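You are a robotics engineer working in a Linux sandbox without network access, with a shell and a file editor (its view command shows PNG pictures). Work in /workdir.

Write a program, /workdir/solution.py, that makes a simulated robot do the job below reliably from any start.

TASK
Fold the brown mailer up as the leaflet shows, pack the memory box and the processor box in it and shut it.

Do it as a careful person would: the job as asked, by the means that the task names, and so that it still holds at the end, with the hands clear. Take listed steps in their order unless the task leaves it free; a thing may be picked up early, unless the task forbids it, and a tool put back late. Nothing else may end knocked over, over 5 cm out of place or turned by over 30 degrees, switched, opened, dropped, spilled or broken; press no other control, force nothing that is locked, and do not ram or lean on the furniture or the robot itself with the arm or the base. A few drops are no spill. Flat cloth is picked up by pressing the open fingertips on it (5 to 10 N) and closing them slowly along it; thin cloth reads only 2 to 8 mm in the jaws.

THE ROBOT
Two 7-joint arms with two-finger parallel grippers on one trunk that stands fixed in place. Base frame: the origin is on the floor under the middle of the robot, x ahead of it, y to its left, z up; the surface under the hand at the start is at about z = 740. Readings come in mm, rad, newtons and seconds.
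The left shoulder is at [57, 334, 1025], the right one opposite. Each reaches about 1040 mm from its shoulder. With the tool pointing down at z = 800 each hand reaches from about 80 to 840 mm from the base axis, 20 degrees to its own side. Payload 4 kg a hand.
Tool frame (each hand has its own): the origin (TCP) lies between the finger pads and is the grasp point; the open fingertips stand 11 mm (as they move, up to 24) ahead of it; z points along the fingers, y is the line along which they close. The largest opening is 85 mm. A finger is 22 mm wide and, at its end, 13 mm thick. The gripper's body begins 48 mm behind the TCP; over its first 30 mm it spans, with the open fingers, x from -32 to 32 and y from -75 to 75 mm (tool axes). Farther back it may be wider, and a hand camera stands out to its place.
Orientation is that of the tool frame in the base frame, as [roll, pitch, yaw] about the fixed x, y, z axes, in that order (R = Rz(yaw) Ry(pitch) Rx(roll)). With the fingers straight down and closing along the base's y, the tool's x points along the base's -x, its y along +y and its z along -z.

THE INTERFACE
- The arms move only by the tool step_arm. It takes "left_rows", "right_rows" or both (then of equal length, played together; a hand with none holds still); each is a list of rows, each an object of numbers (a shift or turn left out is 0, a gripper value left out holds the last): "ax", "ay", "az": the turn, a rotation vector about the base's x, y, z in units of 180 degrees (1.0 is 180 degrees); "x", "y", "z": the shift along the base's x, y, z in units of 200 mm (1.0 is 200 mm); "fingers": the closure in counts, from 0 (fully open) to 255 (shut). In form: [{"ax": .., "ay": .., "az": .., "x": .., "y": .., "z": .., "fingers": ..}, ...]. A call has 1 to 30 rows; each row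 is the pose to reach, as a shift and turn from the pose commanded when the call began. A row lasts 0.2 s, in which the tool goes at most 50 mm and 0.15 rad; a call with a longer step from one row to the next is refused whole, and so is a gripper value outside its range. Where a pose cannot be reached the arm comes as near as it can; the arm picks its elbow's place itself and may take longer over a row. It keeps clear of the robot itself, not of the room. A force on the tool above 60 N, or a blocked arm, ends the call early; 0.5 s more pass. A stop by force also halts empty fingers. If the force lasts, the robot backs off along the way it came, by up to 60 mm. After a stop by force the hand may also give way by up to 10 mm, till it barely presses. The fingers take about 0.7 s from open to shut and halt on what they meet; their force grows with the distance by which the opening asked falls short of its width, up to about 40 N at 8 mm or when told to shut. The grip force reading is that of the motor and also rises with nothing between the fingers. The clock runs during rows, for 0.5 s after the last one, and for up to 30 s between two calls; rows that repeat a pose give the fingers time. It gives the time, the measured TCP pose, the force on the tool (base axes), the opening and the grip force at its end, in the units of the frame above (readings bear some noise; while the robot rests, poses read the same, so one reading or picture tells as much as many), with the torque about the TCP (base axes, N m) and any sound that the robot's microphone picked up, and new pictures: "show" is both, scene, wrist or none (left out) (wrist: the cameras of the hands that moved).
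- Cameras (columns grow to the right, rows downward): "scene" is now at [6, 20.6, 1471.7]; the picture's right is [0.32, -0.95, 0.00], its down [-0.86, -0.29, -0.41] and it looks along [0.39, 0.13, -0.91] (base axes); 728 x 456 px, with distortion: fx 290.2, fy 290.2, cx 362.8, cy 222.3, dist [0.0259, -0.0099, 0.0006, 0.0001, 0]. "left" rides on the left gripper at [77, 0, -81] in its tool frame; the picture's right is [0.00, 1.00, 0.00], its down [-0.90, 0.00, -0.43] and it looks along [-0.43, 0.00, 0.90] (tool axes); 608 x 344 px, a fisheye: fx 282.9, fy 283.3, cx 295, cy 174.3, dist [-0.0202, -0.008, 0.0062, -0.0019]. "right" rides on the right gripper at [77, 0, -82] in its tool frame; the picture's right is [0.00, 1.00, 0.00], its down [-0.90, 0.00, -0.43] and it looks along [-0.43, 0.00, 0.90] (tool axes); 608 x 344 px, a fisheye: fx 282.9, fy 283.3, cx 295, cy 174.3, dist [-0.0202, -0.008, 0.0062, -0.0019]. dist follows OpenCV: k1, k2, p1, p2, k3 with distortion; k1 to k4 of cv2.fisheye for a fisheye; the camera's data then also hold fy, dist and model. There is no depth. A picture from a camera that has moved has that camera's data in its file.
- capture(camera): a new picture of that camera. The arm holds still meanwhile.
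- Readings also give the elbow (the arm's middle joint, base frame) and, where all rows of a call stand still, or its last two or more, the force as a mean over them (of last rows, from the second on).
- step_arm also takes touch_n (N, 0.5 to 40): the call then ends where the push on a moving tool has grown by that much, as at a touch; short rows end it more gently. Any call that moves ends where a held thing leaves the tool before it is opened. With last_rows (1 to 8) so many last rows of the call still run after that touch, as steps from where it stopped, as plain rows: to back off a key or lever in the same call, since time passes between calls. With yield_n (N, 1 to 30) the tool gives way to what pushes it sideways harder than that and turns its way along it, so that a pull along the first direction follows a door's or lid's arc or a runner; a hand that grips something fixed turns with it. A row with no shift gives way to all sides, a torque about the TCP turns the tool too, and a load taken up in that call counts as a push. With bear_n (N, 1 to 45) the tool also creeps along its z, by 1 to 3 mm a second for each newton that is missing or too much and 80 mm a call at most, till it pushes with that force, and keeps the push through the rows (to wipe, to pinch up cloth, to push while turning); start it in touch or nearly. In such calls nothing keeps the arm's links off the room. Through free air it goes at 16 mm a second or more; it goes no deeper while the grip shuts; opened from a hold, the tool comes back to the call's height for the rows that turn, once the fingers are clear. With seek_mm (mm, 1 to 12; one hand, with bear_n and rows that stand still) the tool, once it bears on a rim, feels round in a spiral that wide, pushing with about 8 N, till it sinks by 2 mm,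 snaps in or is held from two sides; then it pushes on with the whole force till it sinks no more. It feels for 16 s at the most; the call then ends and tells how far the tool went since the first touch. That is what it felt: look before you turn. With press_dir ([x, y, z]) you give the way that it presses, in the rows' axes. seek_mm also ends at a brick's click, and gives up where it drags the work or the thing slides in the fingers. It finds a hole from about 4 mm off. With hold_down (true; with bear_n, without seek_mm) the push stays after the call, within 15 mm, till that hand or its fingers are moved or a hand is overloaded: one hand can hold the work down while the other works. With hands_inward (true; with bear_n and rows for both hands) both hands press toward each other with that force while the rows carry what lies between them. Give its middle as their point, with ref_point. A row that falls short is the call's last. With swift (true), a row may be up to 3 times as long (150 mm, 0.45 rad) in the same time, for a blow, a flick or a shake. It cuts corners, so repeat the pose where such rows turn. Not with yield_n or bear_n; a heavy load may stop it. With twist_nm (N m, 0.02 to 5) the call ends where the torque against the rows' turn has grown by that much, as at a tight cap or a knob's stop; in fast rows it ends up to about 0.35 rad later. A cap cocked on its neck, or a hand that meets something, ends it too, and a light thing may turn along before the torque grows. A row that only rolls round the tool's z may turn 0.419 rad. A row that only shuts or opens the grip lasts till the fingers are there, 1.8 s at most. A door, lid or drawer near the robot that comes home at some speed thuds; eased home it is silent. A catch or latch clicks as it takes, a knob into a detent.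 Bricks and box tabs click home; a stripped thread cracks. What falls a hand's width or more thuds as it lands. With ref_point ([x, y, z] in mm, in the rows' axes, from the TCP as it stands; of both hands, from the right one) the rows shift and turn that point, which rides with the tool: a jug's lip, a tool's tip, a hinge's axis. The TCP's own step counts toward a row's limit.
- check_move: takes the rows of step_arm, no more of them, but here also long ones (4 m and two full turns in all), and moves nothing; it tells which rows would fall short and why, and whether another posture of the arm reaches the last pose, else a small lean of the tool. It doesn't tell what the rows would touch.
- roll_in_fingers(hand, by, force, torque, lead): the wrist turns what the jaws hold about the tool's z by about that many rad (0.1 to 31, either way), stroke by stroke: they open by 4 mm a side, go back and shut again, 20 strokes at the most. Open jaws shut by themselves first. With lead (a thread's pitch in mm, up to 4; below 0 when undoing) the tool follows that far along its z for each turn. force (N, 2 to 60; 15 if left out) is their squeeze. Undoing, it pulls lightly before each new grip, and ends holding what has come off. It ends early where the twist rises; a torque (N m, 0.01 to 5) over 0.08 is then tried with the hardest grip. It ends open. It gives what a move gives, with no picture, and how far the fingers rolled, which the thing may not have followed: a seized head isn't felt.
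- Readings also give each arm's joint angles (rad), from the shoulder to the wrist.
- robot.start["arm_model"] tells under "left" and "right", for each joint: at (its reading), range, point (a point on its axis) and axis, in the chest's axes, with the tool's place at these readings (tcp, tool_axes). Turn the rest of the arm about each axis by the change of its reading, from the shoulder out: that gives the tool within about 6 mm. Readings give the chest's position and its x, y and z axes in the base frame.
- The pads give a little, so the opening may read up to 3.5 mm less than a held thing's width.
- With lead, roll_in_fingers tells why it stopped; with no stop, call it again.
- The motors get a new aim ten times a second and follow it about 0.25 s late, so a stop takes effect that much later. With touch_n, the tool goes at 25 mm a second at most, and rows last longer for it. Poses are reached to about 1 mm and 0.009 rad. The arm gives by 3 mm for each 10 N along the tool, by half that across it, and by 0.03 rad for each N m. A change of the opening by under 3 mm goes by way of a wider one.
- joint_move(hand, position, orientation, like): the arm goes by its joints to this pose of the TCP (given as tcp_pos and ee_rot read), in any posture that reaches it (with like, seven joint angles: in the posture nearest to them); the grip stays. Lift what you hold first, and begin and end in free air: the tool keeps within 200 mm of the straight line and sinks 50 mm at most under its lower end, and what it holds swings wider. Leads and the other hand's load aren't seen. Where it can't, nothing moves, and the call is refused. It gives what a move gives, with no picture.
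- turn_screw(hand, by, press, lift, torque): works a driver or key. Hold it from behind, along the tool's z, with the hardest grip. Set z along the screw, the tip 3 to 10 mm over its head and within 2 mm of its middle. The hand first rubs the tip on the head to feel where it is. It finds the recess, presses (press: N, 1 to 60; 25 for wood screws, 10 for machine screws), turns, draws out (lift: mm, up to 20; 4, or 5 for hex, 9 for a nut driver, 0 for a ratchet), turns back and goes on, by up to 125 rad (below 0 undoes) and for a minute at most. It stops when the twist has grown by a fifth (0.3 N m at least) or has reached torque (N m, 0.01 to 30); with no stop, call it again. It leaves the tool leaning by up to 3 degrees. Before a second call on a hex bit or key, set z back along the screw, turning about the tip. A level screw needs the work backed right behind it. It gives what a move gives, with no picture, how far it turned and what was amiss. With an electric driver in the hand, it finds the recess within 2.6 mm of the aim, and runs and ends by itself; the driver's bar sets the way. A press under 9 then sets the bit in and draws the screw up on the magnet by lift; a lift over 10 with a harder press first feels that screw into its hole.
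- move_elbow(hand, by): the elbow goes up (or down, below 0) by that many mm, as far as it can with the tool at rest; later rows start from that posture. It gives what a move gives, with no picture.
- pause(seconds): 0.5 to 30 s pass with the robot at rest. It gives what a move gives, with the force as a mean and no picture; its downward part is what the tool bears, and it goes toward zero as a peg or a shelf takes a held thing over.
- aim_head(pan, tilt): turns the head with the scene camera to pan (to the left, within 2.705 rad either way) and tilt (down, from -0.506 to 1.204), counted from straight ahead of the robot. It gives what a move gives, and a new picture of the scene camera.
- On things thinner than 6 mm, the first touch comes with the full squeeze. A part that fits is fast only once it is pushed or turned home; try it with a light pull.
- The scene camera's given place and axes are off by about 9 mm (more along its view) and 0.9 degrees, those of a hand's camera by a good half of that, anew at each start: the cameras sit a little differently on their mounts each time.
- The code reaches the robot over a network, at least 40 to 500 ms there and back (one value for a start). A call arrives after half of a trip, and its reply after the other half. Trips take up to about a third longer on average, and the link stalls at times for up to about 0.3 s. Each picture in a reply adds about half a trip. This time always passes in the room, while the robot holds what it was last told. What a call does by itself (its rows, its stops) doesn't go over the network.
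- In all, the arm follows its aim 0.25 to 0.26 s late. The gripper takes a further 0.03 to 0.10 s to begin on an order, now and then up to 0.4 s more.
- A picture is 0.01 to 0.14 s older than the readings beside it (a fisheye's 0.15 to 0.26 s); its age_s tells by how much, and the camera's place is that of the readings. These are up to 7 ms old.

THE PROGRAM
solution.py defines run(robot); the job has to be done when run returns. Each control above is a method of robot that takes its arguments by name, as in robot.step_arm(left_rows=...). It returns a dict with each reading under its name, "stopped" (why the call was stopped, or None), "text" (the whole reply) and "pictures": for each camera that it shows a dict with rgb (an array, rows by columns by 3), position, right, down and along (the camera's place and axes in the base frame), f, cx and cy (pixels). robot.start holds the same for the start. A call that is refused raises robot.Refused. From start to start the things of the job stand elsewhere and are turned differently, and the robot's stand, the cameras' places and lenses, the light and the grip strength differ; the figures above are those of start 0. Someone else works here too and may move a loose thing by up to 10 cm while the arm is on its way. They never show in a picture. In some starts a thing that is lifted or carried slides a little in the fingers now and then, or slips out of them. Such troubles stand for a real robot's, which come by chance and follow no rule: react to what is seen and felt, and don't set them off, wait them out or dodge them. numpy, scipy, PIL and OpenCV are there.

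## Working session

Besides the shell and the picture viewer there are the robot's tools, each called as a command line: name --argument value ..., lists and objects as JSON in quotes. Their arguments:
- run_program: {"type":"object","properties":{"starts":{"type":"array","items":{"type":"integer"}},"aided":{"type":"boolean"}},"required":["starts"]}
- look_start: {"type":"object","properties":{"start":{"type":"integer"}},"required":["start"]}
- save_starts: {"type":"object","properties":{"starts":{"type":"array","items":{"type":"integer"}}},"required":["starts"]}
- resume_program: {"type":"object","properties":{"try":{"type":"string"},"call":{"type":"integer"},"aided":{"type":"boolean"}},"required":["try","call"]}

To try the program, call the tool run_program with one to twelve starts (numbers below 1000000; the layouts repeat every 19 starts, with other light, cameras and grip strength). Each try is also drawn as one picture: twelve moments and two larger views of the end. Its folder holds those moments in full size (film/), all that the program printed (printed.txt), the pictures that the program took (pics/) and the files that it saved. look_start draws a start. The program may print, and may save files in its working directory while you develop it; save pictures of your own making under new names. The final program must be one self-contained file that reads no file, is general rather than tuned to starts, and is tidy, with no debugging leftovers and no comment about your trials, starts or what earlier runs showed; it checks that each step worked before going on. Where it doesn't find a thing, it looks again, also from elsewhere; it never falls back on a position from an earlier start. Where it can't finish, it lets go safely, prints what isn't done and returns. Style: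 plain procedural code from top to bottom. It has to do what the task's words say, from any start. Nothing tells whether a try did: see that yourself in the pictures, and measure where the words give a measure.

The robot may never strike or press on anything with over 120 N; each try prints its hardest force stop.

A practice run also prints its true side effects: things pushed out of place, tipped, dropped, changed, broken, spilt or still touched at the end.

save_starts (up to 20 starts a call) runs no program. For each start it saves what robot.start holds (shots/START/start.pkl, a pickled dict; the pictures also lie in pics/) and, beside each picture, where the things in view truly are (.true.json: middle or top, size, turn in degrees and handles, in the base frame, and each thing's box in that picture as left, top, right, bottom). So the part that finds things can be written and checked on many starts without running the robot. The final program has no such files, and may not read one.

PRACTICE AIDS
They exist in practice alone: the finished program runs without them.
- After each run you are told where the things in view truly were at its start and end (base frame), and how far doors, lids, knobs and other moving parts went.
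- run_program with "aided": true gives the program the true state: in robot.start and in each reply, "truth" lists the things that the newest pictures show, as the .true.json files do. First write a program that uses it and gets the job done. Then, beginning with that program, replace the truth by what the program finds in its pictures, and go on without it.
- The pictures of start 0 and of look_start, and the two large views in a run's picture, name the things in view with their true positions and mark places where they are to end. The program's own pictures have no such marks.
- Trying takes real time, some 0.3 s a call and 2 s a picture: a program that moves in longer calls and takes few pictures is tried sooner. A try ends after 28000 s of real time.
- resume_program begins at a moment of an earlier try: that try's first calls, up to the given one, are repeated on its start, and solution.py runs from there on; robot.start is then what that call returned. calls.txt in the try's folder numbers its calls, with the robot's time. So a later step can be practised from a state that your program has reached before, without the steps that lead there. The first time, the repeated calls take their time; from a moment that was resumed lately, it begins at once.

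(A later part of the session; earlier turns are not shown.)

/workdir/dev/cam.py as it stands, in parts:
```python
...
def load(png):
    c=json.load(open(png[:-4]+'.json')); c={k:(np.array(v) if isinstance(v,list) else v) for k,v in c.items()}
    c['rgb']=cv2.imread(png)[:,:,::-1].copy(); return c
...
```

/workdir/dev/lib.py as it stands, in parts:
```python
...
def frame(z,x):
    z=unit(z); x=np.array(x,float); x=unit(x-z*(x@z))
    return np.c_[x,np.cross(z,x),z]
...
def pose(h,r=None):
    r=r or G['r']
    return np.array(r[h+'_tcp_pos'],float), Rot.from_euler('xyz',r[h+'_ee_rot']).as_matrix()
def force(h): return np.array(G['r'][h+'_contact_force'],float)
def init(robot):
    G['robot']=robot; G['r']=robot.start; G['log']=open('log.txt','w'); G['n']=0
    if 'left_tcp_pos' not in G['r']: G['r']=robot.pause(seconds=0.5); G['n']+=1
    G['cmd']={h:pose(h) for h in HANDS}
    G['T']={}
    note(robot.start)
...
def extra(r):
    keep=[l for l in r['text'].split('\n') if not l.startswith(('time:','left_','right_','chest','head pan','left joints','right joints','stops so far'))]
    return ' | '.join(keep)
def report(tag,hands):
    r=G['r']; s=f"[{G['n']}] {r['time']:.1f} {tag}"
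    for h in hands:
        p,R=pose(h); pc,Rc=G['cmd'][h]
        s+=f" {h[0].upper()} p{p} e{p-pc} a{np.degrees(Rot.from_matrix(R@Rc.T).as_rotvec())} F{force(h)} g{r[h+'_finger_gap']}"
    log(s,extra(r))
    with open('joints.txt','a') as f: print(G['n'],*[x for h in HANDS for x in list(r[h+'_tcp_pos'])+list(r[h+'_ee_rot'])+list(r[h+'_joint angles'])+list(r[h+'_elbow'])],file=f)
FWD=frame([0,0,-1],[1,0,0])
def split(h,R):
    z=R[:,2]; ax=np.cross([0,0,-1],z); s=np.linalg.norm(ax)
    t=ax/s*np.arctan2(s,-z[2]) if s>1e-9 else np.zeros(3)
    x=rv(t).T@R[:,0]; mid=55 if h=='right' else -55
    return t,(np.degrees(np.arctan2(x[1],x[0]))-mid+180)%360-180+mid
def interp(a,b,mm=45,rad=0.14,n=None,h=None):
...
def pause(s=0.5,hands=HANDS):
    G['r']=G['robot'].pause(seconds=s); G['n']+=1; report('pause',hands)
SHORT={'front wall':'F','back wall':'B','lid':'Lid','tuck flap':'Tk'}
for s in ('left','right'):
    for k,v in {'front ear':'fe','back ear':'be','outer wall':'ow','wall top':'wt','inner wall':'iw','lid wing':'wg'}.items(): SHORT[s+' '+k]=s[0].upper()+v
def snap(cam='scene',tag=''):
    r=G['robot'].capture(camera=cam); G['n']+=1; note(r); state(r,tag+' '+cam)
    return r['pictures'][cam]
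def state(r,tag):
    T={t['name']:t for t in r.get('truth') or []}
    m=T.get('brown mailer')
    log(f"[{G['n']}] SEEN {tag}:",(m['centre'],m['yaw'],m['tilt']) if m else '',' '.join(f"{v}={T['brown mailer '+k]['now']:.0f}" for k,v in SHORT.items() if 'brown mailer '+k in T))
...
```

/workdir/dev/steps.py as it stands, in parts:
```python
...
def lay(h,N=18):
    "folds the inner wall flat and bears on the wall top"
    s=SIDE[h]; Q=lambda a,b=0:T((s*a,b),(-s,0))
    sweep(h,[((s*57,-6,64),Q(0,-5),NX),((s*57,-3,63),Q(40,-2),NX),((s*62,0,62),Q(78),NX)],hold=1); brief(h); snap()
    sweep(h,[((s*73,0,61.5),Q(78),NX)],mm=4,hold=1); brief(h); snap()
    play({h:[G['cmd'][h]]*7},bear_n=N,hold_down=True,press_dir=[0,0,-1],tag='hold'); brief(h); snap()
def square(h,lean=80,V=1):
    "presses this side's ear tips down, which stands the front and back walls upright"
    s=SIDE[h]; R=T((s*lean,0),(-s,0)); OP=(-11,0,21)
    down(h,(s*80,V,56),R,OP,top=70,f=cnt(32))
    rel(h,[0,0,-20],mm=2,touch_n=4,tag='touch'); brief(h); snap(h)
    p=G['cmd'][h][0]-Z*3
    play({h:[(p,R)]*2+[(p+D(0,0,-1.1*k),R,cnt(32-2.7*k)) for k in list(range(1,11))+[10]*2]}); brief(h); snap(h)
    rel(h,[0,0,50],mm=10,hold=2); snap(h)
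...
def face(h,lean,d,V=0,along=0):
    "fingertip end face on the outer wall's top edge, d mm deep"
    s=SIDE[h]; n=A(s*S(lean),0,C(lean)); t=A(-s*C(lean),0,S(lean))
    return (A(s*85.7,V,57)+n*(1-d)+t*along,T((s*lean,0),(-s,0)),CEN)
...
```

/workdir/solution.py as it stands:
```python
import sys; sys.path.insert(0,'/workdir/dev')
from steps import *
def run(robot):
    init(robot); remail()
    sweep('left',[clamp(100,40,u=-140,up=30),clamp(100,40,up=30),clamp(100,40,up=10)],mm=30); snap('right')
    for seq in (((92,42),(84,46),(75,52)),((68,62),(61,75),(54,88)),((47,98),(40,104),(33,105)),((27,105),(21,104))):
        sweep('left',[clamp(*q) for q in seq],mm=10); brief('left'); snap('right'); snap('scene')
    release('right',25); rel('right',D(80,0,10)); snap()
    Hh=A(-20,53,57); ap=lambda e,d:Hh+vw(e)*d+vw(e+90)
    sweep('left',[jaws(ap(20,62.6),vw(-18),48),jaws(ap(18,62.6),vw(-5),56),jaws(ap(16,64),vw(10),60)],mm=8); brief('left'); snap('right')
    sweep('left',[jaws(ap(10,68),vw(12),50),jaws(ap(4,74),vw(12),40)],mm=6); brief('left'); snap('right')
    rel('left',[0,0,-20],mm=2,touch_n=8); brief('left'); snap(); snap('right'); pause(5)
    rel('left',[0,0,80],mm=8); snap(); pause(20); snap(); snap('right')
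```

```bash
mkdir -p /workdir/src && cd /workdir/src && cat > 1_motion.py <<'EOF'
"""Folds the brown mailer, packs the memory box and the processor box into it and shuts it.

Places on the mailer are given as (u, v, w) in mm: u along its length, v from the middle of the
floor toward the lid, w up from the table. The blank is first turned so that u points to the
robot's right and v away from the robot. Angles are in degrees.
"""
from types import SimpleNamespace

import cv2
import numpy as np
from scipy.spatial.transform import Rotation

HANDS = ('left', 'right')
SIDE = {'left': -1, 'right': 1}
U, V, UP = np.eye(3)

# Points of the shut fingertip in the tool frame: its middle, its edge on the camera's side, its other edge.
TIP = np.array([0, 0, 23.9])
NOSE = np.array([11, 0, 23.9])
HEEL = np.array([-11, 0, 23.9])
SHUT = 255

now = SimpleNamespace()


class Trouble(Exception):
    """A step did not work and cannot be made good."""


# ---------------------------------------------------------------- geometry

def vec(*values):
    return np.array(values, float)


def sin(angle):
    return np.sin(np.radians(angle))


def cos(angle):
    return np.cos(np.radians(angle))


def length(v):
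    return float(np.linalg.norm(v))


def wrap(angle, period=360):
    return (angle + period / 2) % period - period / 2


def turn(rotvec):
    return Rotation.from_rotvec(rotvec).as_matrix()


def turn_between(a, b):
    return Rotation.from_matrix(b @ a.T).as_rotvec()


def yawed(angle):
    return turn(UP * np.radians(angle))


def axes(along, camera):
    """Tool axes with the fingers along one direction and the camera toward another."""
    z = along / length(along)
    x = camera - z * (camera @ z)
    x = x / length(x)
    return np.c_[x, np.cross(z, x), z]


def leaning(lean_u, lean_v, camera):
    """Tool axes with the wrist leaning over from the upright toward u and v."""
    lean = np.hypot(lean_u, lean_v)
    return axes(-vec(lean_u, lean_v, 0) * sin(lean) / max(lean, 1e-9) - UP * cos(lean), camera)


def outward(hand, lean, lean_v=0):
    """Tool axes leaning to the hand's own side, with the camera toward the other side."""
    return leaning(SIDE[hand] * lean, lean_v, -SIDE[hand] * U)


def closure(gap):
    return float(np.interp(gap, [0, 20, 46.7, 55.2, 65.1, 75.1, 85.3], [245, 195, 111, 90, 60, 30, 0]))


def tip_reach(gap):
    return float(np.interp(gap, [0, 20, 36, 57, 70, 85], [23.9, 23.2, 21.5, 18.2, 15.3, 10.8]))


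def to_base(points, place=None):
    x, y, yaw = now.place if place is None else place
    return np.asarray(points, float) @ yawed(yaw).T + vec(x, y, now.table)


def to_mailer(points, place=None):
    x, y, yaw = now.place if place is None else place
    return (np.asarray(points, float) - vec(x, y, now.table)) @ yawed(yaw)


def at(point, tool, corner=TIP, fingers=None):
    """The waypoint that puts a point of the tool on a place, with both place and axes in the mailer's frame."""
    tool = yawed(now.place[2]) @ tool
    return to_base(point) - tool @ corner, tool, fingers


# ---------------------------------------------------------------- moving

def pose(hand):
    return vec(*now.reply[hand + '_tcp_pos']), Rotation.from_euler('xyz', now.reply[hand + '_ee_rot']).as_matrix()


def force(hand):
    """The force on the tool in the mailer's axes."""
    return vec(*now.reply[hand + '_contact_force']) @ yawed(now.place[2])


def gap(hand):
    return now.reply[hand + '_finger_gap']


def fingertip(hand, corner=TIP):
    position, tool = pose(hand)
    return to_mailer(position + tool @ corner)


def tilt_and_heading(hand, tool):
    """Splits tool axes into a tilt and a heading that keeps the wrist away from its stop."""
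    axis = np.cross(-UP, tool[:, 2])
    tilt = axis / max(length(axis), 1e-9) * np.arctan2(length(axis), -tool[2, 2])
    x = turn(tilt).T @ tool[:, 0]
    middle = 55 * SIDE[hand]
    return tilt, wrap(np.degrees(np.arctan2(x[1], x[0])) - middle) + middle


def between(hand, start, end, step):
    """Poses from one waypoint to the next, at most step mm and one row's turn apart."""
    shift, whole = end[0] - start[0], turn_between(start[1], end[1])
    (tilt0, heading0), (tilt1, heading1) = tilt_and_heading(hand, start[1]), tilt_and_heading(hand, end[1])
    count = int(max(length(shift) / step, length(whole) / 0.14)) + 1
    while True:
        parts = np.linspace(0, 1, count + 1)
        if length(whole) > 0.3:
            tools = [turn(tilt0 + (tilt1 - tilt0) * t) @ yawed(heading0 + (heading1 - heading0) * t) @ axes(-UP, U)
                     for t in parts]
        else:
            tools = [turn(whole * t) @ start[1] for t in parts]
        if max(length(turn_between(a, b)) for a, b in zip(tools, tools[1:])) < 0.145:
            return [(start[0] + shift * t, tool, end[2]) for t, tool in zip(parts[1:], tools[1:])]
        count += 1


def route(hand, waypoints, step=45):
    path = [now.aim[hand]]
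    for waypoint in waypoints:
        path += between(hand, path[-1], waypoint, step)
    return path[1:]


def as_row(start, waypoint):
    values = np.r_[(waypoint[0] - start[0]) / 200, turn_between(start[1], waypoint[1]) / np.pi]
    row = dict(zip(('x', 'y', 'z', 'ax', 'ay', 'az'), map(float, values)))
    if waypoint[2] is not None:
        row['fingers'] = float(waypoint[2])
    return row


def trust_readings(hand):
    now.aim[hand] = pose(hand) + (None,)


def play(paths, **options):
    """Runs one list of poses per hand, a pose to a row. Returns why it was stopped, or None."""
    total = max(len(path) for path in paths.values())
    paths = {hand: path + path[-1:] * (total - len(path)) for hand, path in paths.items()}
    done = 0
    while done < total:
        count = min(30, total - done)
        for hand, path in paths.items():
            count = next((k for k in range(count) if length(turn_between(now.aim[hand][1], path[done + k][1])) > 2.8), count)
        rows = {hand + '_rows': [as_row(now.aim[hand], waypoint) for waypoint in path[done:done + count]]
                for hand, path in paths.items()}
        now.reply = now.robot.step_arm(**rows, **options)
        done += count
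        now.clicked = now.clicked or 'click' in now.reply['text']
        fell_short = 'out of reach' in now.reply['text'] or 'kept clear' in now.reply['text']
        for hand in HANDS:
            if now.reply['stopped'] or (hand in paths and (fell_short or 'bear_n' in options)):
                trust_readings(hand)
            elif hand in paths:
                now.aim[hand] = paths[hand][done - 1][:2] + (None,)
        if fell_short:
            raise Trouble('an arm could not reach its place')
        if now.reply['stopped']:
            return now.reply['stopped']
    for hand, path in paths.items():
        if total > 1 and length(path[-1][0] - path[-2][0]) < 2 and length(force(hand)) < 1.8 and not options:
            (aim, aim_tool, _), (position, tool) = now.aim[hand], pose(hand)
            now.aim[hand] = aim + 0.7 * (position - aim), turn(0.5 * turn_between(aim_tool, tool)) @ aim_tool, None
    return None


def move(hand, waypoints, step=10, rest=2, **options):
    path = route(hand, waypoints, step)
    stopped = play({hand: path + path[-1:] * rest}, **options)
    if stopped and 'touch_n' not in options:
        raise Trouble('the %s hand was stopped: %s' % (hand, stopped))
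    return stopped


def shifted(hand, shift, fingers=None):
    """The present aim, shifted along the mailer's axes."""
    position, tool, _ = now.aim[hand]
    return position + yawed(now.place[2]) @ shift, tool, fingers


def raised(waypoint, by):
    return waypoint[0] + UP * by, waypoint[1], waypoint[2]


def grip(hand, fingers, rows=1):
    return play({hand: [shifted(hand, vec(0, 0, 0), fingers)] * rows})


def wait(seconds):
    now.reply = now.robot.pause(seconds=seconds)


def over(hand, waypoint, height):
    """The way up to a height, across, and gently down to a waypoint."""
    level = max(now.table + height + TIP[2], waypoint[0][2] + 12)
    start = now.aim[hand]
    stops = [raised(start, level - start[0][2])] if start[0][2] < level - 5 else []
    stops += [raised(waypoint, level - waypoint[0][2]), raised(waypoint, 12)]
    return route(hand, stops) + [raised(waypoint, by) for by in (5, 1.5, 0)]


def come_down(hand, waypoint, height=90):
    if play({hand: over(hand, waypoint, height)}):
        raise Trouble('the %s hand met something on its way' % hand)


def hold(hand, point, tool, newtons, height=90):
    """Presses the fingertip's lower edge on a place and leaves it pressing."""
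    come_down(hand, at(vec(*point) + 4 * UP, tool, HEEL, SHUT), height)
    play({hand: [now.aim[hand]] * 7}, bear_n=newtons, hold_down=True, press_dir=[0, 0, -1])
    if force(hand)[2] < 0.6 * newtons:
        raise Trouble('the %s hand could not hold the mailer down' % hand)


def let_up(hand, by=50):
    """Ends a hold."""
    play({hand: [raised(now.aim[hand], by * part) for part in (0.3, 0.6, 0.85, 0.96, 1, 1)]})
    trust_readings(hand)


def stand_by(hand):
    """Takes a hand that is in free air out to its side, into a posture that is good for the work."""
    position, tool = vec(340, -430 * SIDE[hand], 1000), axes(-UP, V * SIDE[hand])
    now.reply = now.robot.joint_move(hand=hand, position=position.tolist(),
                                     orientation=Rotation.from_matrix(tool).as_euler('xyz').tolist(),
                                     like=[-1.0, 0.06, -0.7, 1.97, 0.05, 1.12, 1.85])
    now.aim[hand] = position, tool, None
    trust_readings(hand)
EOF
cat > 4_fold.py <<'EOF'


# ---------------------------------------------------------------- turning the blank

SPOTS = [(175, 0), (-175, 0), (114, 0), (-114, 0), (100, -78), (-100, -78), (100, 78), (-100, 78),
         (45, -76), (-45, -76), (50, 170), (-50, 170), (0, 228), (0, 150), (0, -20)]
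PIVOT = vec(0, 41, 0)


def place_about(pivot, yaw):
    return np.r_[(pivot - yawed(yaw) @ PIVOT)[:2], yaw]


def stroke_places(target):
    """Places for one stroke: the blank first slides to the target, then turns by a quarter at most."""
    start, end = to_base(PIVOT), to_base(PIVOT, target)
    rest = wrap(target[2] - now.place[2])
    by = rest / np.ceil(max(abs(rest), 1) / 75)
    slide = [place_about(start + (end - start) * t, now.place[2])
             for t in np.linspace(0, 1, int(length(end - start) / 12) + 2)]
    return slide + [place_about(end, now.place[2] + by * t) for t in np.linspace(0, 1, int(abs(by) / 4) + 2)[1:]]


def spots_for(places):
    """The two spots that keep the hands farthest apart and clear of the table's ends during a stroke."""
    tracks = np.array([to_base([(u, v, 0) for u, v in SPOTS], place) for place in places])
    near, far = now.front + 35, now.back - 70
    good = (tracks[:, :, 0].min(0) > near) & (tracks[:, :, 0].max(0) < far)
    apart = (tracks[:, :, None, 1] - tracks[:, None, :, 1]).min(0) - 1000 * ~(good[:, None] & good[None, :])
    left, right = np.unravel_index(np.argmax(apart), apart.shape)
    return {'left': SPOTS[left], 'right': SPOTS[right]}


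def drag_blank(target):
    """One stroke with both fingertips pressed on the blank."""
    places = stroke_places(target)
    spots = spots_for(places)
    tools = {hand: leaning(12, -24 * SIDE[hand], V * SIDE[hand]) for hand in HANDS}

    def on_spot(hand, place, w):
        return to_base(spots[hand] + (w,), place) - tools[hand] @ HEEL, tools[hand], SHUT

    mark('spots', spots, places[-1])  #dev
    play({hand: over(hand, on_spot(hand, places[0], 8), 110) for hand in HANDS})
    depth = dict.fromkeys(HANDS, 2.0)
    for _ in range(4):
        play({hand: route(hand, [on_spot(hand, places[0], depth[hand])], 2) for hand in HANDS})
        if all(8 < force(hand)[2] < 16 for hand in HANDS):
            break
        depth = {hand: depth[hand] - 0.3 * (12 - force(hand)[2]) for hand in HANDS}
    play({hand: [on_spot(hand, place, depth[hand]) for place in places + places[-1:]] for hand in HANDS})
    play({hand: route(hand, [on_spot(hand, places[-1], w) for w in (10, 130)]) for hand in HANDS})
    now.place = places[-1]


# ---------------------------------------------------------------- walls

def raise_edge(hand, edge, inward, width, reach):
    """Presses the fingertip against a panel's edge, draws it up by friction and pushes it over.

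    The finger ends reach mm short of the crease (or past it, if negative)."""
    tool = leaning(0, 0, inward if inward[0] else -V)
    face = NOSE if tool[:, 0] @ inward > 0 else HEEL
    come_down(hand, at(edge - 7 * inward + 4 * UP, tool, face, SHUT), 90)
    if not move(hand, [shifted(hand, -10 * UP)], 2, 0, touch_n=2):
        raise Trouble('the table is not where it was expected')
    step = 12 * inward + 0.3 * UP
    for _ in range(6):
        move(hand, [shifted(hand, step)], 3, 3)
        push = -force(hand) @ inward
        push -= 0.7 * max(force(hand)[2], 0) * (push < 5)
        if 6.5 < push < 12:
            break
        step = np.clip((9 - push) * 0.65, -5, 5) * inward
    position, aim_tool, _ = now.aim[hand]
    radius = width - 6
    crease = to_mailer(position + aim_tool @ face) + radius * inward
    arc = [at(crease + radius * (UP * sin(a) - inward * cos(a)), tool, face) for a in (1, 3, 7, 12, 17, 22, 28, 34, 39)]
    crease = edge + width * inward
    move(hand, arc + [at(crease - reach * inward + 32 * UP, tool, face)], rest=1)
    mark('raised')  #dev
    move(hand, [at(edge - 10 * inward + 40 * UP, tool, face), at(edge - 10 * inward + 80 * UP, tool, face)], 20, 0)


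def flap_pinched(wall):
    """Where the fingers hold the upright flap when the lid and the back wall stand at an angle."""
    reach = 155.6 + min(1.5, wall / 40)
    return at((0, 51.1 + reach * cos(wall), 9 + reach * sin(wall)), leaning(0, 0, U))


def fold_back_wall():
    come_down('left', flap_pinched(0)[:2] + (closure(80),), 90)
    grip('left', SHUT)
    move('left', [flap_pinched(wall) for wall in list(range(10, 151, 10)) + [156, 160]], 20)
    mark('back over')  #dev
    wait(SET_TIME)
    move('left', [flap_pinched(wall) for wall in (150, 135, 120, 105, 92, 86)], 20)
    grip('left', closure(34))
    move('left', [shifted('left', 10 * UP), shifted('left', 75 * UP)], 30, 0)


def fold_front_wall():
    tool = leaning(0, 0, -V)
    move('left', [at((-35, -40, 240), tool, fingers=SHUT), at((-35, -115, 130), tool), at((-35, -115, 30), tool)], 45, 0)
    move('left', [at((-35, v, w), tool) for v, w in ((-80, 34), (-62, 40), (-42, 41), (-28, 32), (-24, 24), (-23, 21))])
    mark('front over')  #dev
    wait(SET_TIME)
    move('left', [at((-35, v, w), tool) for v, w in ((-24, 24), (-28, 32), (-42, 41), (-70, 42), (-85, 90))], 15, 0)


def fold_ears(hand):
    side = SIDE[hand]
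    for end in (-1, 1):
        def spot(u, inside):
            swing = 20 * np.clip((20 - inside) / 45, 0, 1) * (end < 0)
            return at((side * u, end * (52 - inside), 15),
                      leaning(side * 62 * cos(swing), 62 * sin(swing), -vec(side * cos(swing), sin(swing), 0)), fingers=SHUT)

        if end < 0:
            come_down(hand, spot(122, -36), 75)
        else:
            move(hand, [spot(145, 28), spot(145, -32), spot(122, -34)], 30, 0)
        move(hand, [spot(*p) for p in ((122, -15), (118, 5), (106, 21), (90, 29), (76, 30), (62, 26))])
        mark('ear over')  #dev
        wait(SET_TIME)
        move(hand, [spot(90, 29), spot(130, 29)], 20, 0)
    move(hand, [at((side * 175, 0, 70), outward(hand, 50))], 30, 0)


def lay_side_wall(hand):
    """Gets under the raised inner wall, stands the side wall up and lays the inner wall over the box."""
    side = SIDE[hand]
    move(hand, [at((side * 216, 0, 30), outward(hand, 40), NOSE), at((side * 212, 0, 18.5), outward(hand, 40), NOSE)], 20, 1)
    arc = [at((side * (85.7 + 78 * cos(a)), -0.06 * a, 1 + 78 * sin(a)),
              outward(hand, np.interp(a, [35, 85], [40, 20]), -a / 20), NOSE) for a in (13, 20, 30, 40, 50, 60, 70, 80, 90, 100)]
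    move(hand, arc + [at((side * u, -6, w), outward(hand, lean, -5), HEEL)
                      for u, w, lean in ((63, 71, 20), (57, 63, 28), (56, 59, 30))], rest=1)


def roll_side_wall(hand):
    """Rolls the inner wall down inside and presses its tab into the slot with the ledge of the finger."""
    side = SIDE[hand]

    def spot(u, w, lean=0, corner=TIP):
        return at((side * u, -6, w), outward(hand, lean, -5), corner)

    move(hand, [spot(52, 52, 28, HEEL), spot(51, 45, 25, HEEL), spot(51, 36, 15, HEEL), spot(53, 30, 5, HEEL)], 7)
    mark('rolled')  #dev
    move(hand, [spot(u, 27) for u in (51, 58, 66, 72)], 7)
    mark('pushed')  #dev
    now.clicked = False
    for w in (18, 14, 10, 5):
        move(hand, [spot(72, w)], 3)
        if now.clicked or force(hand)[2] > 36:
            break
    mark('pressed', now.clicked)  #dev
    move(hand, [spot(70, 27), spot(55, 40), spot(55, 100)], 15)


def hold_wall_top(hand):
    hold(hand, (SIDE[hand] * 64, -8, 55), outward(hand, 76), 35, 100)


SET_TIME = 9


def fold_ends():
    hold('right', (25, 20, 2), outward('right', 40), 40)
    raise_edge('left', vec(-30, -106.3, 0), V, 55, -5)
    mark('front up')  #dev
    raise_edge('left', vec(-10, 256.6, 0), -V, 50, -12)
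    mark('flap up')  #dev
    let_up('right', 70)
    hold('right', (132, 0, 2), outward('right', 38), 40, 80)
    fold_back_wall()
    mark('back up')  #dev
    fold_front_wall()
    mark('front done')  #dev


def fold_all_ears():
    fold_ears('left')
    mark('left ears')  #dev
    let_up('right', 60)
    move('right', [at((200, 0, 90), outward('right', 50))], 45, 0)
    hold('left', (-24, -8, 2), outward('left', 28), 30, 100)
    fold_ears('right')
    mark('right ears')  #dev


def fold_right_side():
    raise_edge('right', vec(204, 0, 0), -U, 57, 15)
    mark('inner up')  #dev
    lay_side_wall('right')
    mark('laid')  #dev
    let_up('left', 90)
    hold('left', (-130, -12, 2), outward('left', 35), 35)
    mark('far held')  #dev
    roll_side_wall('right')
    hold_wall_top('right')
    mark('top held', now.clicked)  #dev


def fold_left_side():
    let_up('left', 60)
    raise_edge('left', vec(-204, 0, 0), U, 57, 15)
    mark('inner up')  #dev
    lay_side_wall('left')
    mark('laid')  #dev
    roll_side_wall('left')
    hold_wall_top('left')
    mark('top held', now.clicked)  #dev
    let_up('left', 60)
EOF
cat > shim.py <<'EOF'


# ================================================================ dev shim
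import pickle, glob, os, time
np.set_printoptions(precision=1, suppress=True, linewidth=200)
DEV = SimpleNamespace(n=0, T={}, log=None, aided=False, robot=None, shots=0)
SHORT = {'front wall': 'F', 'back wall': 'B', 'lid': 'Lid', 'tuck flap': 'Tk'}
for _s in ('left', 'right'):
    for _k, _v in {'front ear': 'fe', 'back ear': 'be', 'outer wall': 'ow', 'wall top': 'wt', 'inner wall': 'iw', 'lid wing': 'wg'}.items():
        SHORT[_s + ' ' + _k] = _s[0].upper() + _v


def log(*a):
    print(*a, file=DEV.log, flush=True)


def truth_line(r):
    T = {t['name']: t for t in r.get('truth') or []}
    DEV.T.update(T); DEV.last = T
    m = T.get('brown mailer')
    s = '(%.0f,%.0f,%.0f|%.0f,%d)' % (*m['centre'], m['yaw'], m['tilt']) if m else ''
    return s + ' ' + ' '.join('%s=%.0f' % (v, T['brown mailer ' + k]['now']) for k, v in SHORT.items()
                              if 'brown mailer ' + k in T and abs(T['brown mailer ' + k]['now']) > 2.5)


class Proxy:
    def __init__(self, robot):
        self.r = robot; self.start = robot.start; self.Refused = robot.Refused

    def __getattr__(self, name):
        def call(**kw):
            r = getattr(self.r, name)(**kw); DEV.n += 1
            keep = ' | '.join(l for l in r['text'].split('\n') if not l.startswith(('time:', 'left_', 'right_', 'chest', 'head pan', 'left joints', 'right joints', 'stops so far')))
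            keep = keep.replace("the force on the tool changed by as much as was asked; the commanded pose now lies on the row's line, as far along as the tool got", 'TOUCH')
            s = '[%d] %s %s' % (DEV.n, r.get('time', ''), name)
            if 'left_tcp_pos' in r:
                for h in HANDS:
                    if h + '_rows' in kw or kw.get('hand') == h or name == 'pause':
                        R = Rotation.from_euler('xyz', r[h + '_ee_rot']).as_matrix()
                        s += ' %s tip%s F%s g%.0f' % (h[0].upper(), to_mailer(vec(*r[h + '_tcp_pos']) + R @ TIP), vec(*r[h + '_contact_force']) @ yawed(now.place[2]), r[h + '_finger_gap'])
                with open('joints.txt', 'a') as f:
                    print(DEV.n, *[x for h in HANDS for x in list(r[h + '_tcp_pos']) + list(r[h + '_ee_rot']) + list(r[h + '_joint angles']) + list(r[h + '_elbow'])], file=f)
            if r.get('pictures'):
                s += ' TRUE ' + truth_line(r)
                DEV.shots += 1
                pickle.dump(dict(pictures=r['pictures'], truth=r.get('truth'), reply={k: v for k, v in now.reply.items() if k not in ('pictures', 'truth')}, place=now.place, n=DEV.n), open('shot_%03d.pkl' % DEV.n, 'wb'))
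            log(s, keep)
            return r
        return call


def mark(tag, *more):
    s = ''
    if DEV.aided and (DEV.cams is None or tag in DEV.cams or DEV.cams.get('*')):
        for cam in (DEV.cams or {}).get(tag, (DEV.cams or {}).get('*', ['scene'])):
            s += ' ' + truth_line(now.robot.capture(camera=cam))
    f = ' '.join('%s%s' % (h[0].upper(), force(h)) for h in HANDS if length(force(h)) > 2.5)
    log('## [%d]' % DEV.n, tag, *more, f, s)


def save(stage):
    pickle.dump({k: v for k, v in vars(now).items() if k not in ('robot', 'reply')}, open('state_%s.pkl' % stage, 'wb'))
    log('## STAGE', stage, 'call', DEV.n, 'time', now.reply.get('time'))


def dev_start(robot, resume=None, n=0, cams=None):
    DEV.log = open('log.txt', 'w'); DEV.aided = 'truth' in robot.start; DEV.cams = cams; DEV.n = n
    truth_line(robot.start)
    now.robot = Proxy(robot); now.reply = robot.start; now.clicked = False
    now.place = vec(0, 0, 0); now.table = 740.0
    if resume:
        vars(now).update(pickle.load(open(glob.glob('/workdir/runs/%s_*/state_%s.pkl' % resume)[0], 'rb')))
        if 'left_tcp_pos' not in now.reply:
            wait(0.5)
    else:
        now.aim = {}
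        for h in HANDS:
            trust_readings(h)


def true_place(cam='scene'):
    now.robot.capture(camera=cam)
    m = DEV.T['brown mailer']
    now.place = vec(m['centre'][0], m['centre'][1], m['yaw'])
EOF
cat > /workdir/dev/b.sh <<'EOF'
#!/bin/bash
# b.sh [experiment file]: builds the dev solution
cd /workdir/src && cat [0-9]_*.py shim.py ${1:-exp.py} > ../solution.py && python3 -m py_compile ../solution.py
EOF
cat > /workdir/dev/v.sh <<'EOF'
#!/bin/bash
# v.sh [n last runs]: marks of the last runs
for d in $(ls -d /workdir/runs/*/ | tail -${1:-1}); do echo "=== $d $(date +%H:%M)"; grep -E "^##|lick|thud|reach|kept clear|limit|left the|blocked" $d/log.txt | cut -c1-${2:-230} | sed -e 's/  */ /g' -e 's/^## //'; tail -3 $d/printed.txt | cut -c1-200; done
EOF
cat > exp.py <<'EOF'

def run(robot):
    dev_start(robot)
    for hand in HANDS:
        stand_by(hand)
    now.robot.aim_head(pan=-0.1, tilt=1.08)
    true_place()
    now.front, now.back = 200, 640
    target = vec(335, -140, -90)
    for k in range(3):
        drag_blank(target); true_place(); mark('dragged')
        if abs(wrap(now.place[2] - target[2])) < 6 and length(now.place[:2] - target[:2]) < 15: break
    save('dragged')
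    fold_ends(); save('ends')
    fold_all_ears(); save('ears')
EOF
bash /workdir/dev/b.sh
```

```text
(no output)
```

run_program --starts '[10]' --aided true

```text
start 10: the program crashed; ended at 67 s after 42 calls; force stops 0; side effects: mailer is still touched; picture: runs/068_start10/film.png
truly, at the start (base frame, mm): brown mailer middle [455.0, -89.0, 741.0], turned 176.0 degrees; memory box middle [321.0, 141.0, 748.0], turned -135.0 degrees; brown mailer inside top [454.0, -93.0, 742.0], turned 176.0 degrees; processor box middle [457.0, 129.0, 748.0], turned -18.0 degrees; key switch middle [439.0, 274.0, 756.0], turned -90.0 degrees; key switch middle [439.0, 316.0, 756.0], turned -90.0 degrees; small knob middle [483.0, 402.0, 748.0], turned -90.0 degrees; key switch middle [395.0, 274.0, 756.0], turned -90.0 degrees; key switch middle [395.0, 316.0, 756.0], turned -90.0 degrees; rubber stamp middle [635.0, 115.0, 779.0], turned -100.0 degrees; leaflet middle [737.0, 460.0, 873.0], turned -90.0 degrees; switch holder middle [373.0, 295.0, 747.0], turned -90.0 degrees; small knob middle [483.0, 460.0, 748.0], turned -90.0 degrees; brown mailer lid middle [444.0, -245.0, 741.0], turned to -0.0 degrees (shut 90.0, open 0.0); key switch middle [351.0, 274.0, 756.0], turned -90.0 degrees; key switch middle [351.0, 316.0, 756.0], turned -90.0 degrees
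truly, at the end (base frame, mm): brown mailer middle [337.0, -137.0, 741.0], turned -99.0 degrees; memory box middle [321.0, 141.0, 748.0], turned -135.0 degrees; brown mailer inside top [341.0, -137.0, 742.0], turned -99.0 degrees; processor box middle [457.0, 129.0, 748.0], turned -18.0 degrees; brown mailer back wall middle [416.0, -148.0, 741.0], turned to 0.1 degrees (shut 90.0, open 0.0); brown mailer right outer wall middle [320.0, -249.0, 741.0], turned to 0.1 degrees (shut 90.0, open 0.0); brown mailer front wall middle [268.0, -126.0, 761.0], turned to 47.1 degrees (shut 90.0, open 0.0); brown mailer right back ear middle [398.0, -253.0, 741.0], turned to 0.4 degrees (shut 90.0, open 0.0); brown mailer tuck flap middle [566.0, -171.0, 741.0], turned to 0.4 degrees (shut 90.0, open 0.0); brown mailer right front ear middle [254.0, -231.0, 760.0], turned to 0.3 degrees (shut 90.0, open 0.0); brown mailer right wall top middle [316.0, -279.0, 741.0], turned to -0.1 degrees (shut 90.0, open 0.0); brown mailer lid middle [493.0, -160.0, 741.0], turned to 0.0 degrees (shut 90.0, open 0.0); brown mailer right inner wall middle [311.0, -309.0, 741.0], turned to 0.2 degrees (shut 90.0, open 0.0); brown mailer left outer wall middle [355.0, -24.0, 741.0], turned to 0.0 degrees (shut 90.0, open 0.0); brown mailer left back ear middle [430.0, -44.0, 741.0], turned to 0.4 degrees (shut 90.0, open 0.0); brown mailer right lid wing middle [479.0, -257.0, 741.0], turned to 0.3 degrees (shut 90.0, open 0.0)
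truly, parts that move: brown mailer lid turns from 90 (shut) to 0 (open) degrees: -0 at the start, -0 to 0.1 on the way, 0 at the end; brown mailer tuck flap turns from 90 (shut) to 0 (open) degrees: -0 at the start, -0 to 0.4 on the way, 0.4 at the end; brown mailer left front ear turns from 90 (shut) to 0 (open) degrees: -0 at the start, -0.1 to 0.1 on the way, 0.1 at the end; brown mailer left outer wall turns from 90 (shut) to 0 (open) degrees: -0 at the start, -0.1 to -0 on the way, 0 at the end; brown mailer left wall top turns from 90 (shut) to 0 (open) degrees: -0 at the start, -0.2 to 1.2 on the way, -0.1 at the end; brown mailer left inner wall turns from 90 (shut) to 0 (open) degrees: -0 at the start, -0 to 0.9 on the way, 0.1 at the end; brown mailer front wall turns from 90 (shut) to 0 (open) degrees: 0 at the start, 0 to 96.2 on the way, 47.1 at the end; brown mailer left lid wing turns from 90 (shut) to 0 (open) degrees: 0 at the start, 0 to 0.4 on the way, 0.4 at the end
Traceback (most recent call last):
  File "solution.py", line 575, in run
    fold_ends(); save('ends')
    ~~~~~~~~~^^
  File "solution.py", line 435, in fold_ends
    raise_edge('left', vec(-10, 256.6, 0), -V, 50, -12)
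    ~~~~~~~~~~^^^^^^^^^^^^^^^^^^^^^^^^^^^^^^^^^^^^^^^^^
  File "solution.py", line 328, in raise_edge
    come_down(hand, at(edge - 7 * inward + 4 * UP, tool, face, SHUT), 90)
    ~~~~~~~~~^^^^^^^^^^^^^^^^^^^^^^^^^^^^^^^^^^^^^^^^^^^^^^^^^^^^^^^^^^^^
  File "solution.py", line 239, in come_down
    if play({hand: over(hand, waypoint, height)}):
       ~~~~^^^^^^^^^^^^^^^^^^^^^^^^^^^^^^^^^^^^^^
  File "solution.py", line 193, in play
    raise Trouble('an arm could not reach its place')
<run_path>.Trouble: an arm could not reach its place
```

```bash
cd /workdir && bash dev/v.sh; sed -n 1,24p $(ls -d runs/*/ | tail -1)log.txt | cut -c1-200
```

```text
=== /workdir/runs/068_start10/ 13:51
[5] spots {'left': (-100, -78), 'right': (0, 228)} [ 348. -110. 223.] (455,-89,741|176,0) 
[14] dragged (356,-99,741|-150,0) 
[15] spots {'left': (-175, 0), 'right': (50, 170)} [ 335. -140. -90.] (356,-99,741|-150,0) 
[23] dragged (339,-114,741|-113,0) 
[24] spots {'left': (-175, 0), 'right': (175, 0)} [ 335. -140. -90.] (339,-114,741|-113,0) 
[32] dragged (337,-137,741|-99,0) 
STAGE dragged call 32 time 44.6
[39] raised L[ 0.7 -3. 0.1] R[ 2.2 3. 41.2] (338,-137,741|-99,0) F=96
[41] front up R[ 1.9 2.8 40.5] (337,-137,741|-99,0) F=47
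[42] 67.0 step_arm L tip[-10.6 248.9 87. ] F[0.4 0.8 0.2] g0 left hand out of reach, approached as far as the arm can: row 10 (row 10: joint 4 at its end (1 is at the shoulder); short by 21.0 mm and 0.0 rad)
  File "solution.py", line 193, in play
    raise Trouble('an arm could not reach its place')
<run_path>.Trouble: an arm could not reach its place
[1] 3.3 joint_move L tip[339.9 430.4 236.4] F[-0.5  0.2 -0.4] g85 
[2] 5.9 joint_move R tip[ 339.4 -430.6  235.9] F[ 0.4 -0.1 -0.3] g85 
[3] 7.1 aim_head TRUE (455,-89,741|176,0)  
[4]  capture TRUE (455,-89,741|176,0)  taken
[5]  capture TRUE (455,-89,741|176,0)  taken
## [5] spots {'left': (-100, -78), 'right': (0, 228)} [ 348. -110.  223.]   (455,-89,741|176,0) 
[6] 11.6 step_arm L tip[-102.3  -68.    12.9] F[ 0.2  0.5 -0.1] g0 R tip[  1.1 216.6  12.2] F[ 0.6 -0.3 -0.4] g0 
[7] 13.0 step_arm L tip[-102.3  -67.3    7.4] F[0.5 1.7 2.1] g0 R tip[ -2.  216.8   7.5] F[-0.7 -0.9  2.1] g0 
[8] 14.1 step_arm L tip[-102.4  -67.2    6.7] F[ 2.  -1.   6.7] g0 R tip[ -1.3 216.8   6.6] F[0.1 0.5 5.5] g0 
[9] 14.9 step_arm L tip[-102.4  -67.2    6.6] F[ 1.1 -1.3  7.7] g0 R tip[ -1.3 216.9   6.3] F[-0.2 -1.5  9.3] g0 
[10] 15.7 step_arm L tip[-102.4  -67.2    6.5] F[ 1.3 -1.1 10. ] g0 R tip[ -1.3 216.8   6.1] F[ 0.5 -0.6 11.4] g0 
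[11] 20.6 step_arm L tip[ 87.4 -88.4   6.2] F[-4.9 -2.5 12. ] g0 R tip[-61.3 178.3   6.1] F[ 3.6  4.4 12. ] g0 
[12] 22.0 step_arm L tip[ 90.5 -91.  133.3] F[0.9 1.2 1. ] g0 R tip[-64.9 174.1 132.9] F[ 0.3 -0.3 -0.1] g0 
[13]  capture TRUE (356,-99,741|-150,0)  taken
[14]  capture TRUE (356,-99,741|-150,0)  taken
## [14] dragged   (356,-99,741|-150,0) 
[15]  capture TRUE (356,-99,741|-150,0)  taken
## [15] spots {'left': (-175, 0), 'right': (50, 170)} [ 335. -140.  -90.]   (356,-99,741|-150,0) 
[16] 25.0 step_arm L tip[-169.6    9.5   11.8] F[ 0.1  0.8 -0.3] g0 R tip[ 41.8 162.5  11.7] F[-0.2 -0.4  0.1] g0 
[17] 26.2 step_arm L tip[-169.6    9.2    7.3] F[-0.3  0.7  2.3] g0 R tip[ 43.6 161.4   7.4] F[-0.1 -0.9  1.4] g0 
[18] 27.3 step_arm L tip[-169.6    9.3    6.7] F[ 0.5 -0.9  6.3] g0 R tip[ 43.8 161.6   6.2] F[-0.8 -2.4  9.7] g0 
[19] 28.2 step_arm L tip[-169.6    9.3    6.5] F[ 1.7 -2.6  9.5] g0 R tip[ 43.8 161.6   6.1] F[-0.5 -2.3  9.6] g0 
[20] 32.6 step_arm L tip[ -49.4 -113.9    5.9] F[-6.1  1.1  8.8] g0 R tip[-87.5 146.8   6.5] F[1.2 1.4 5.7] g0 
[21] 34.1 step_arm L tip[ -46.6 -117.6  134.1] F[-0.5 -0.2 -0.7] g0 R tip[-87.2 145.6 138.1] F[ 0.1 -0.4  0.1] g0 
```

```bash
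cd /workdir && ls && ls src dev && wc -l src/*.py dev/*.py && cat dev/b.sh dev/v.sh
```

```text
__pycache__
dev
pics
runs
shots
solution.py
src
start0
tmp
dev:
__pycache__
b.sh
cam.py
j.py
kin.py
l.sh
lib.py
m.py
s.sh
steps.py
v.sh
x_close.py
x_wings.py

src:
1_motion.py
4_fold.py
exp.py
shim.py
  264 src/1_motion.py
  213 src/4_fold.py
   15 src/exp.py
   84 src/shim.py
   16 dev/cam.py
   11 dev/j.py
   22 dev/kin.py
  163 dev/lib.py
   25 dev/m.py
  258 dev/steps.py
   13 dev/x_close.py
   36 dev/x_wings.py
 1120 total
#!/bin/bash
# b.sh [experiment file]: builds the dev solution
cd /workdir/src && cat [0-9]_*.py shim.py ${1:-exp.py} > ../solution.py && python3 -m py_compile ../solution.py
#!/bin/bash
# v.sh [n last runs]: marks of the last runs
for d in $(ls -d /workdir/runs/*/ | tail -${1:-1}); do echo "=== $d $(date +%H:%M)"; grep -E "^##|lick|thud|reach|kept clear|limit|left the|blocked" $d/log.txt | cut -c1-${2:-230} | sed -e 's/  */ /g' -e 's/^## //'; tail -3 $d/printed.txt | cut -c1-200; done
```

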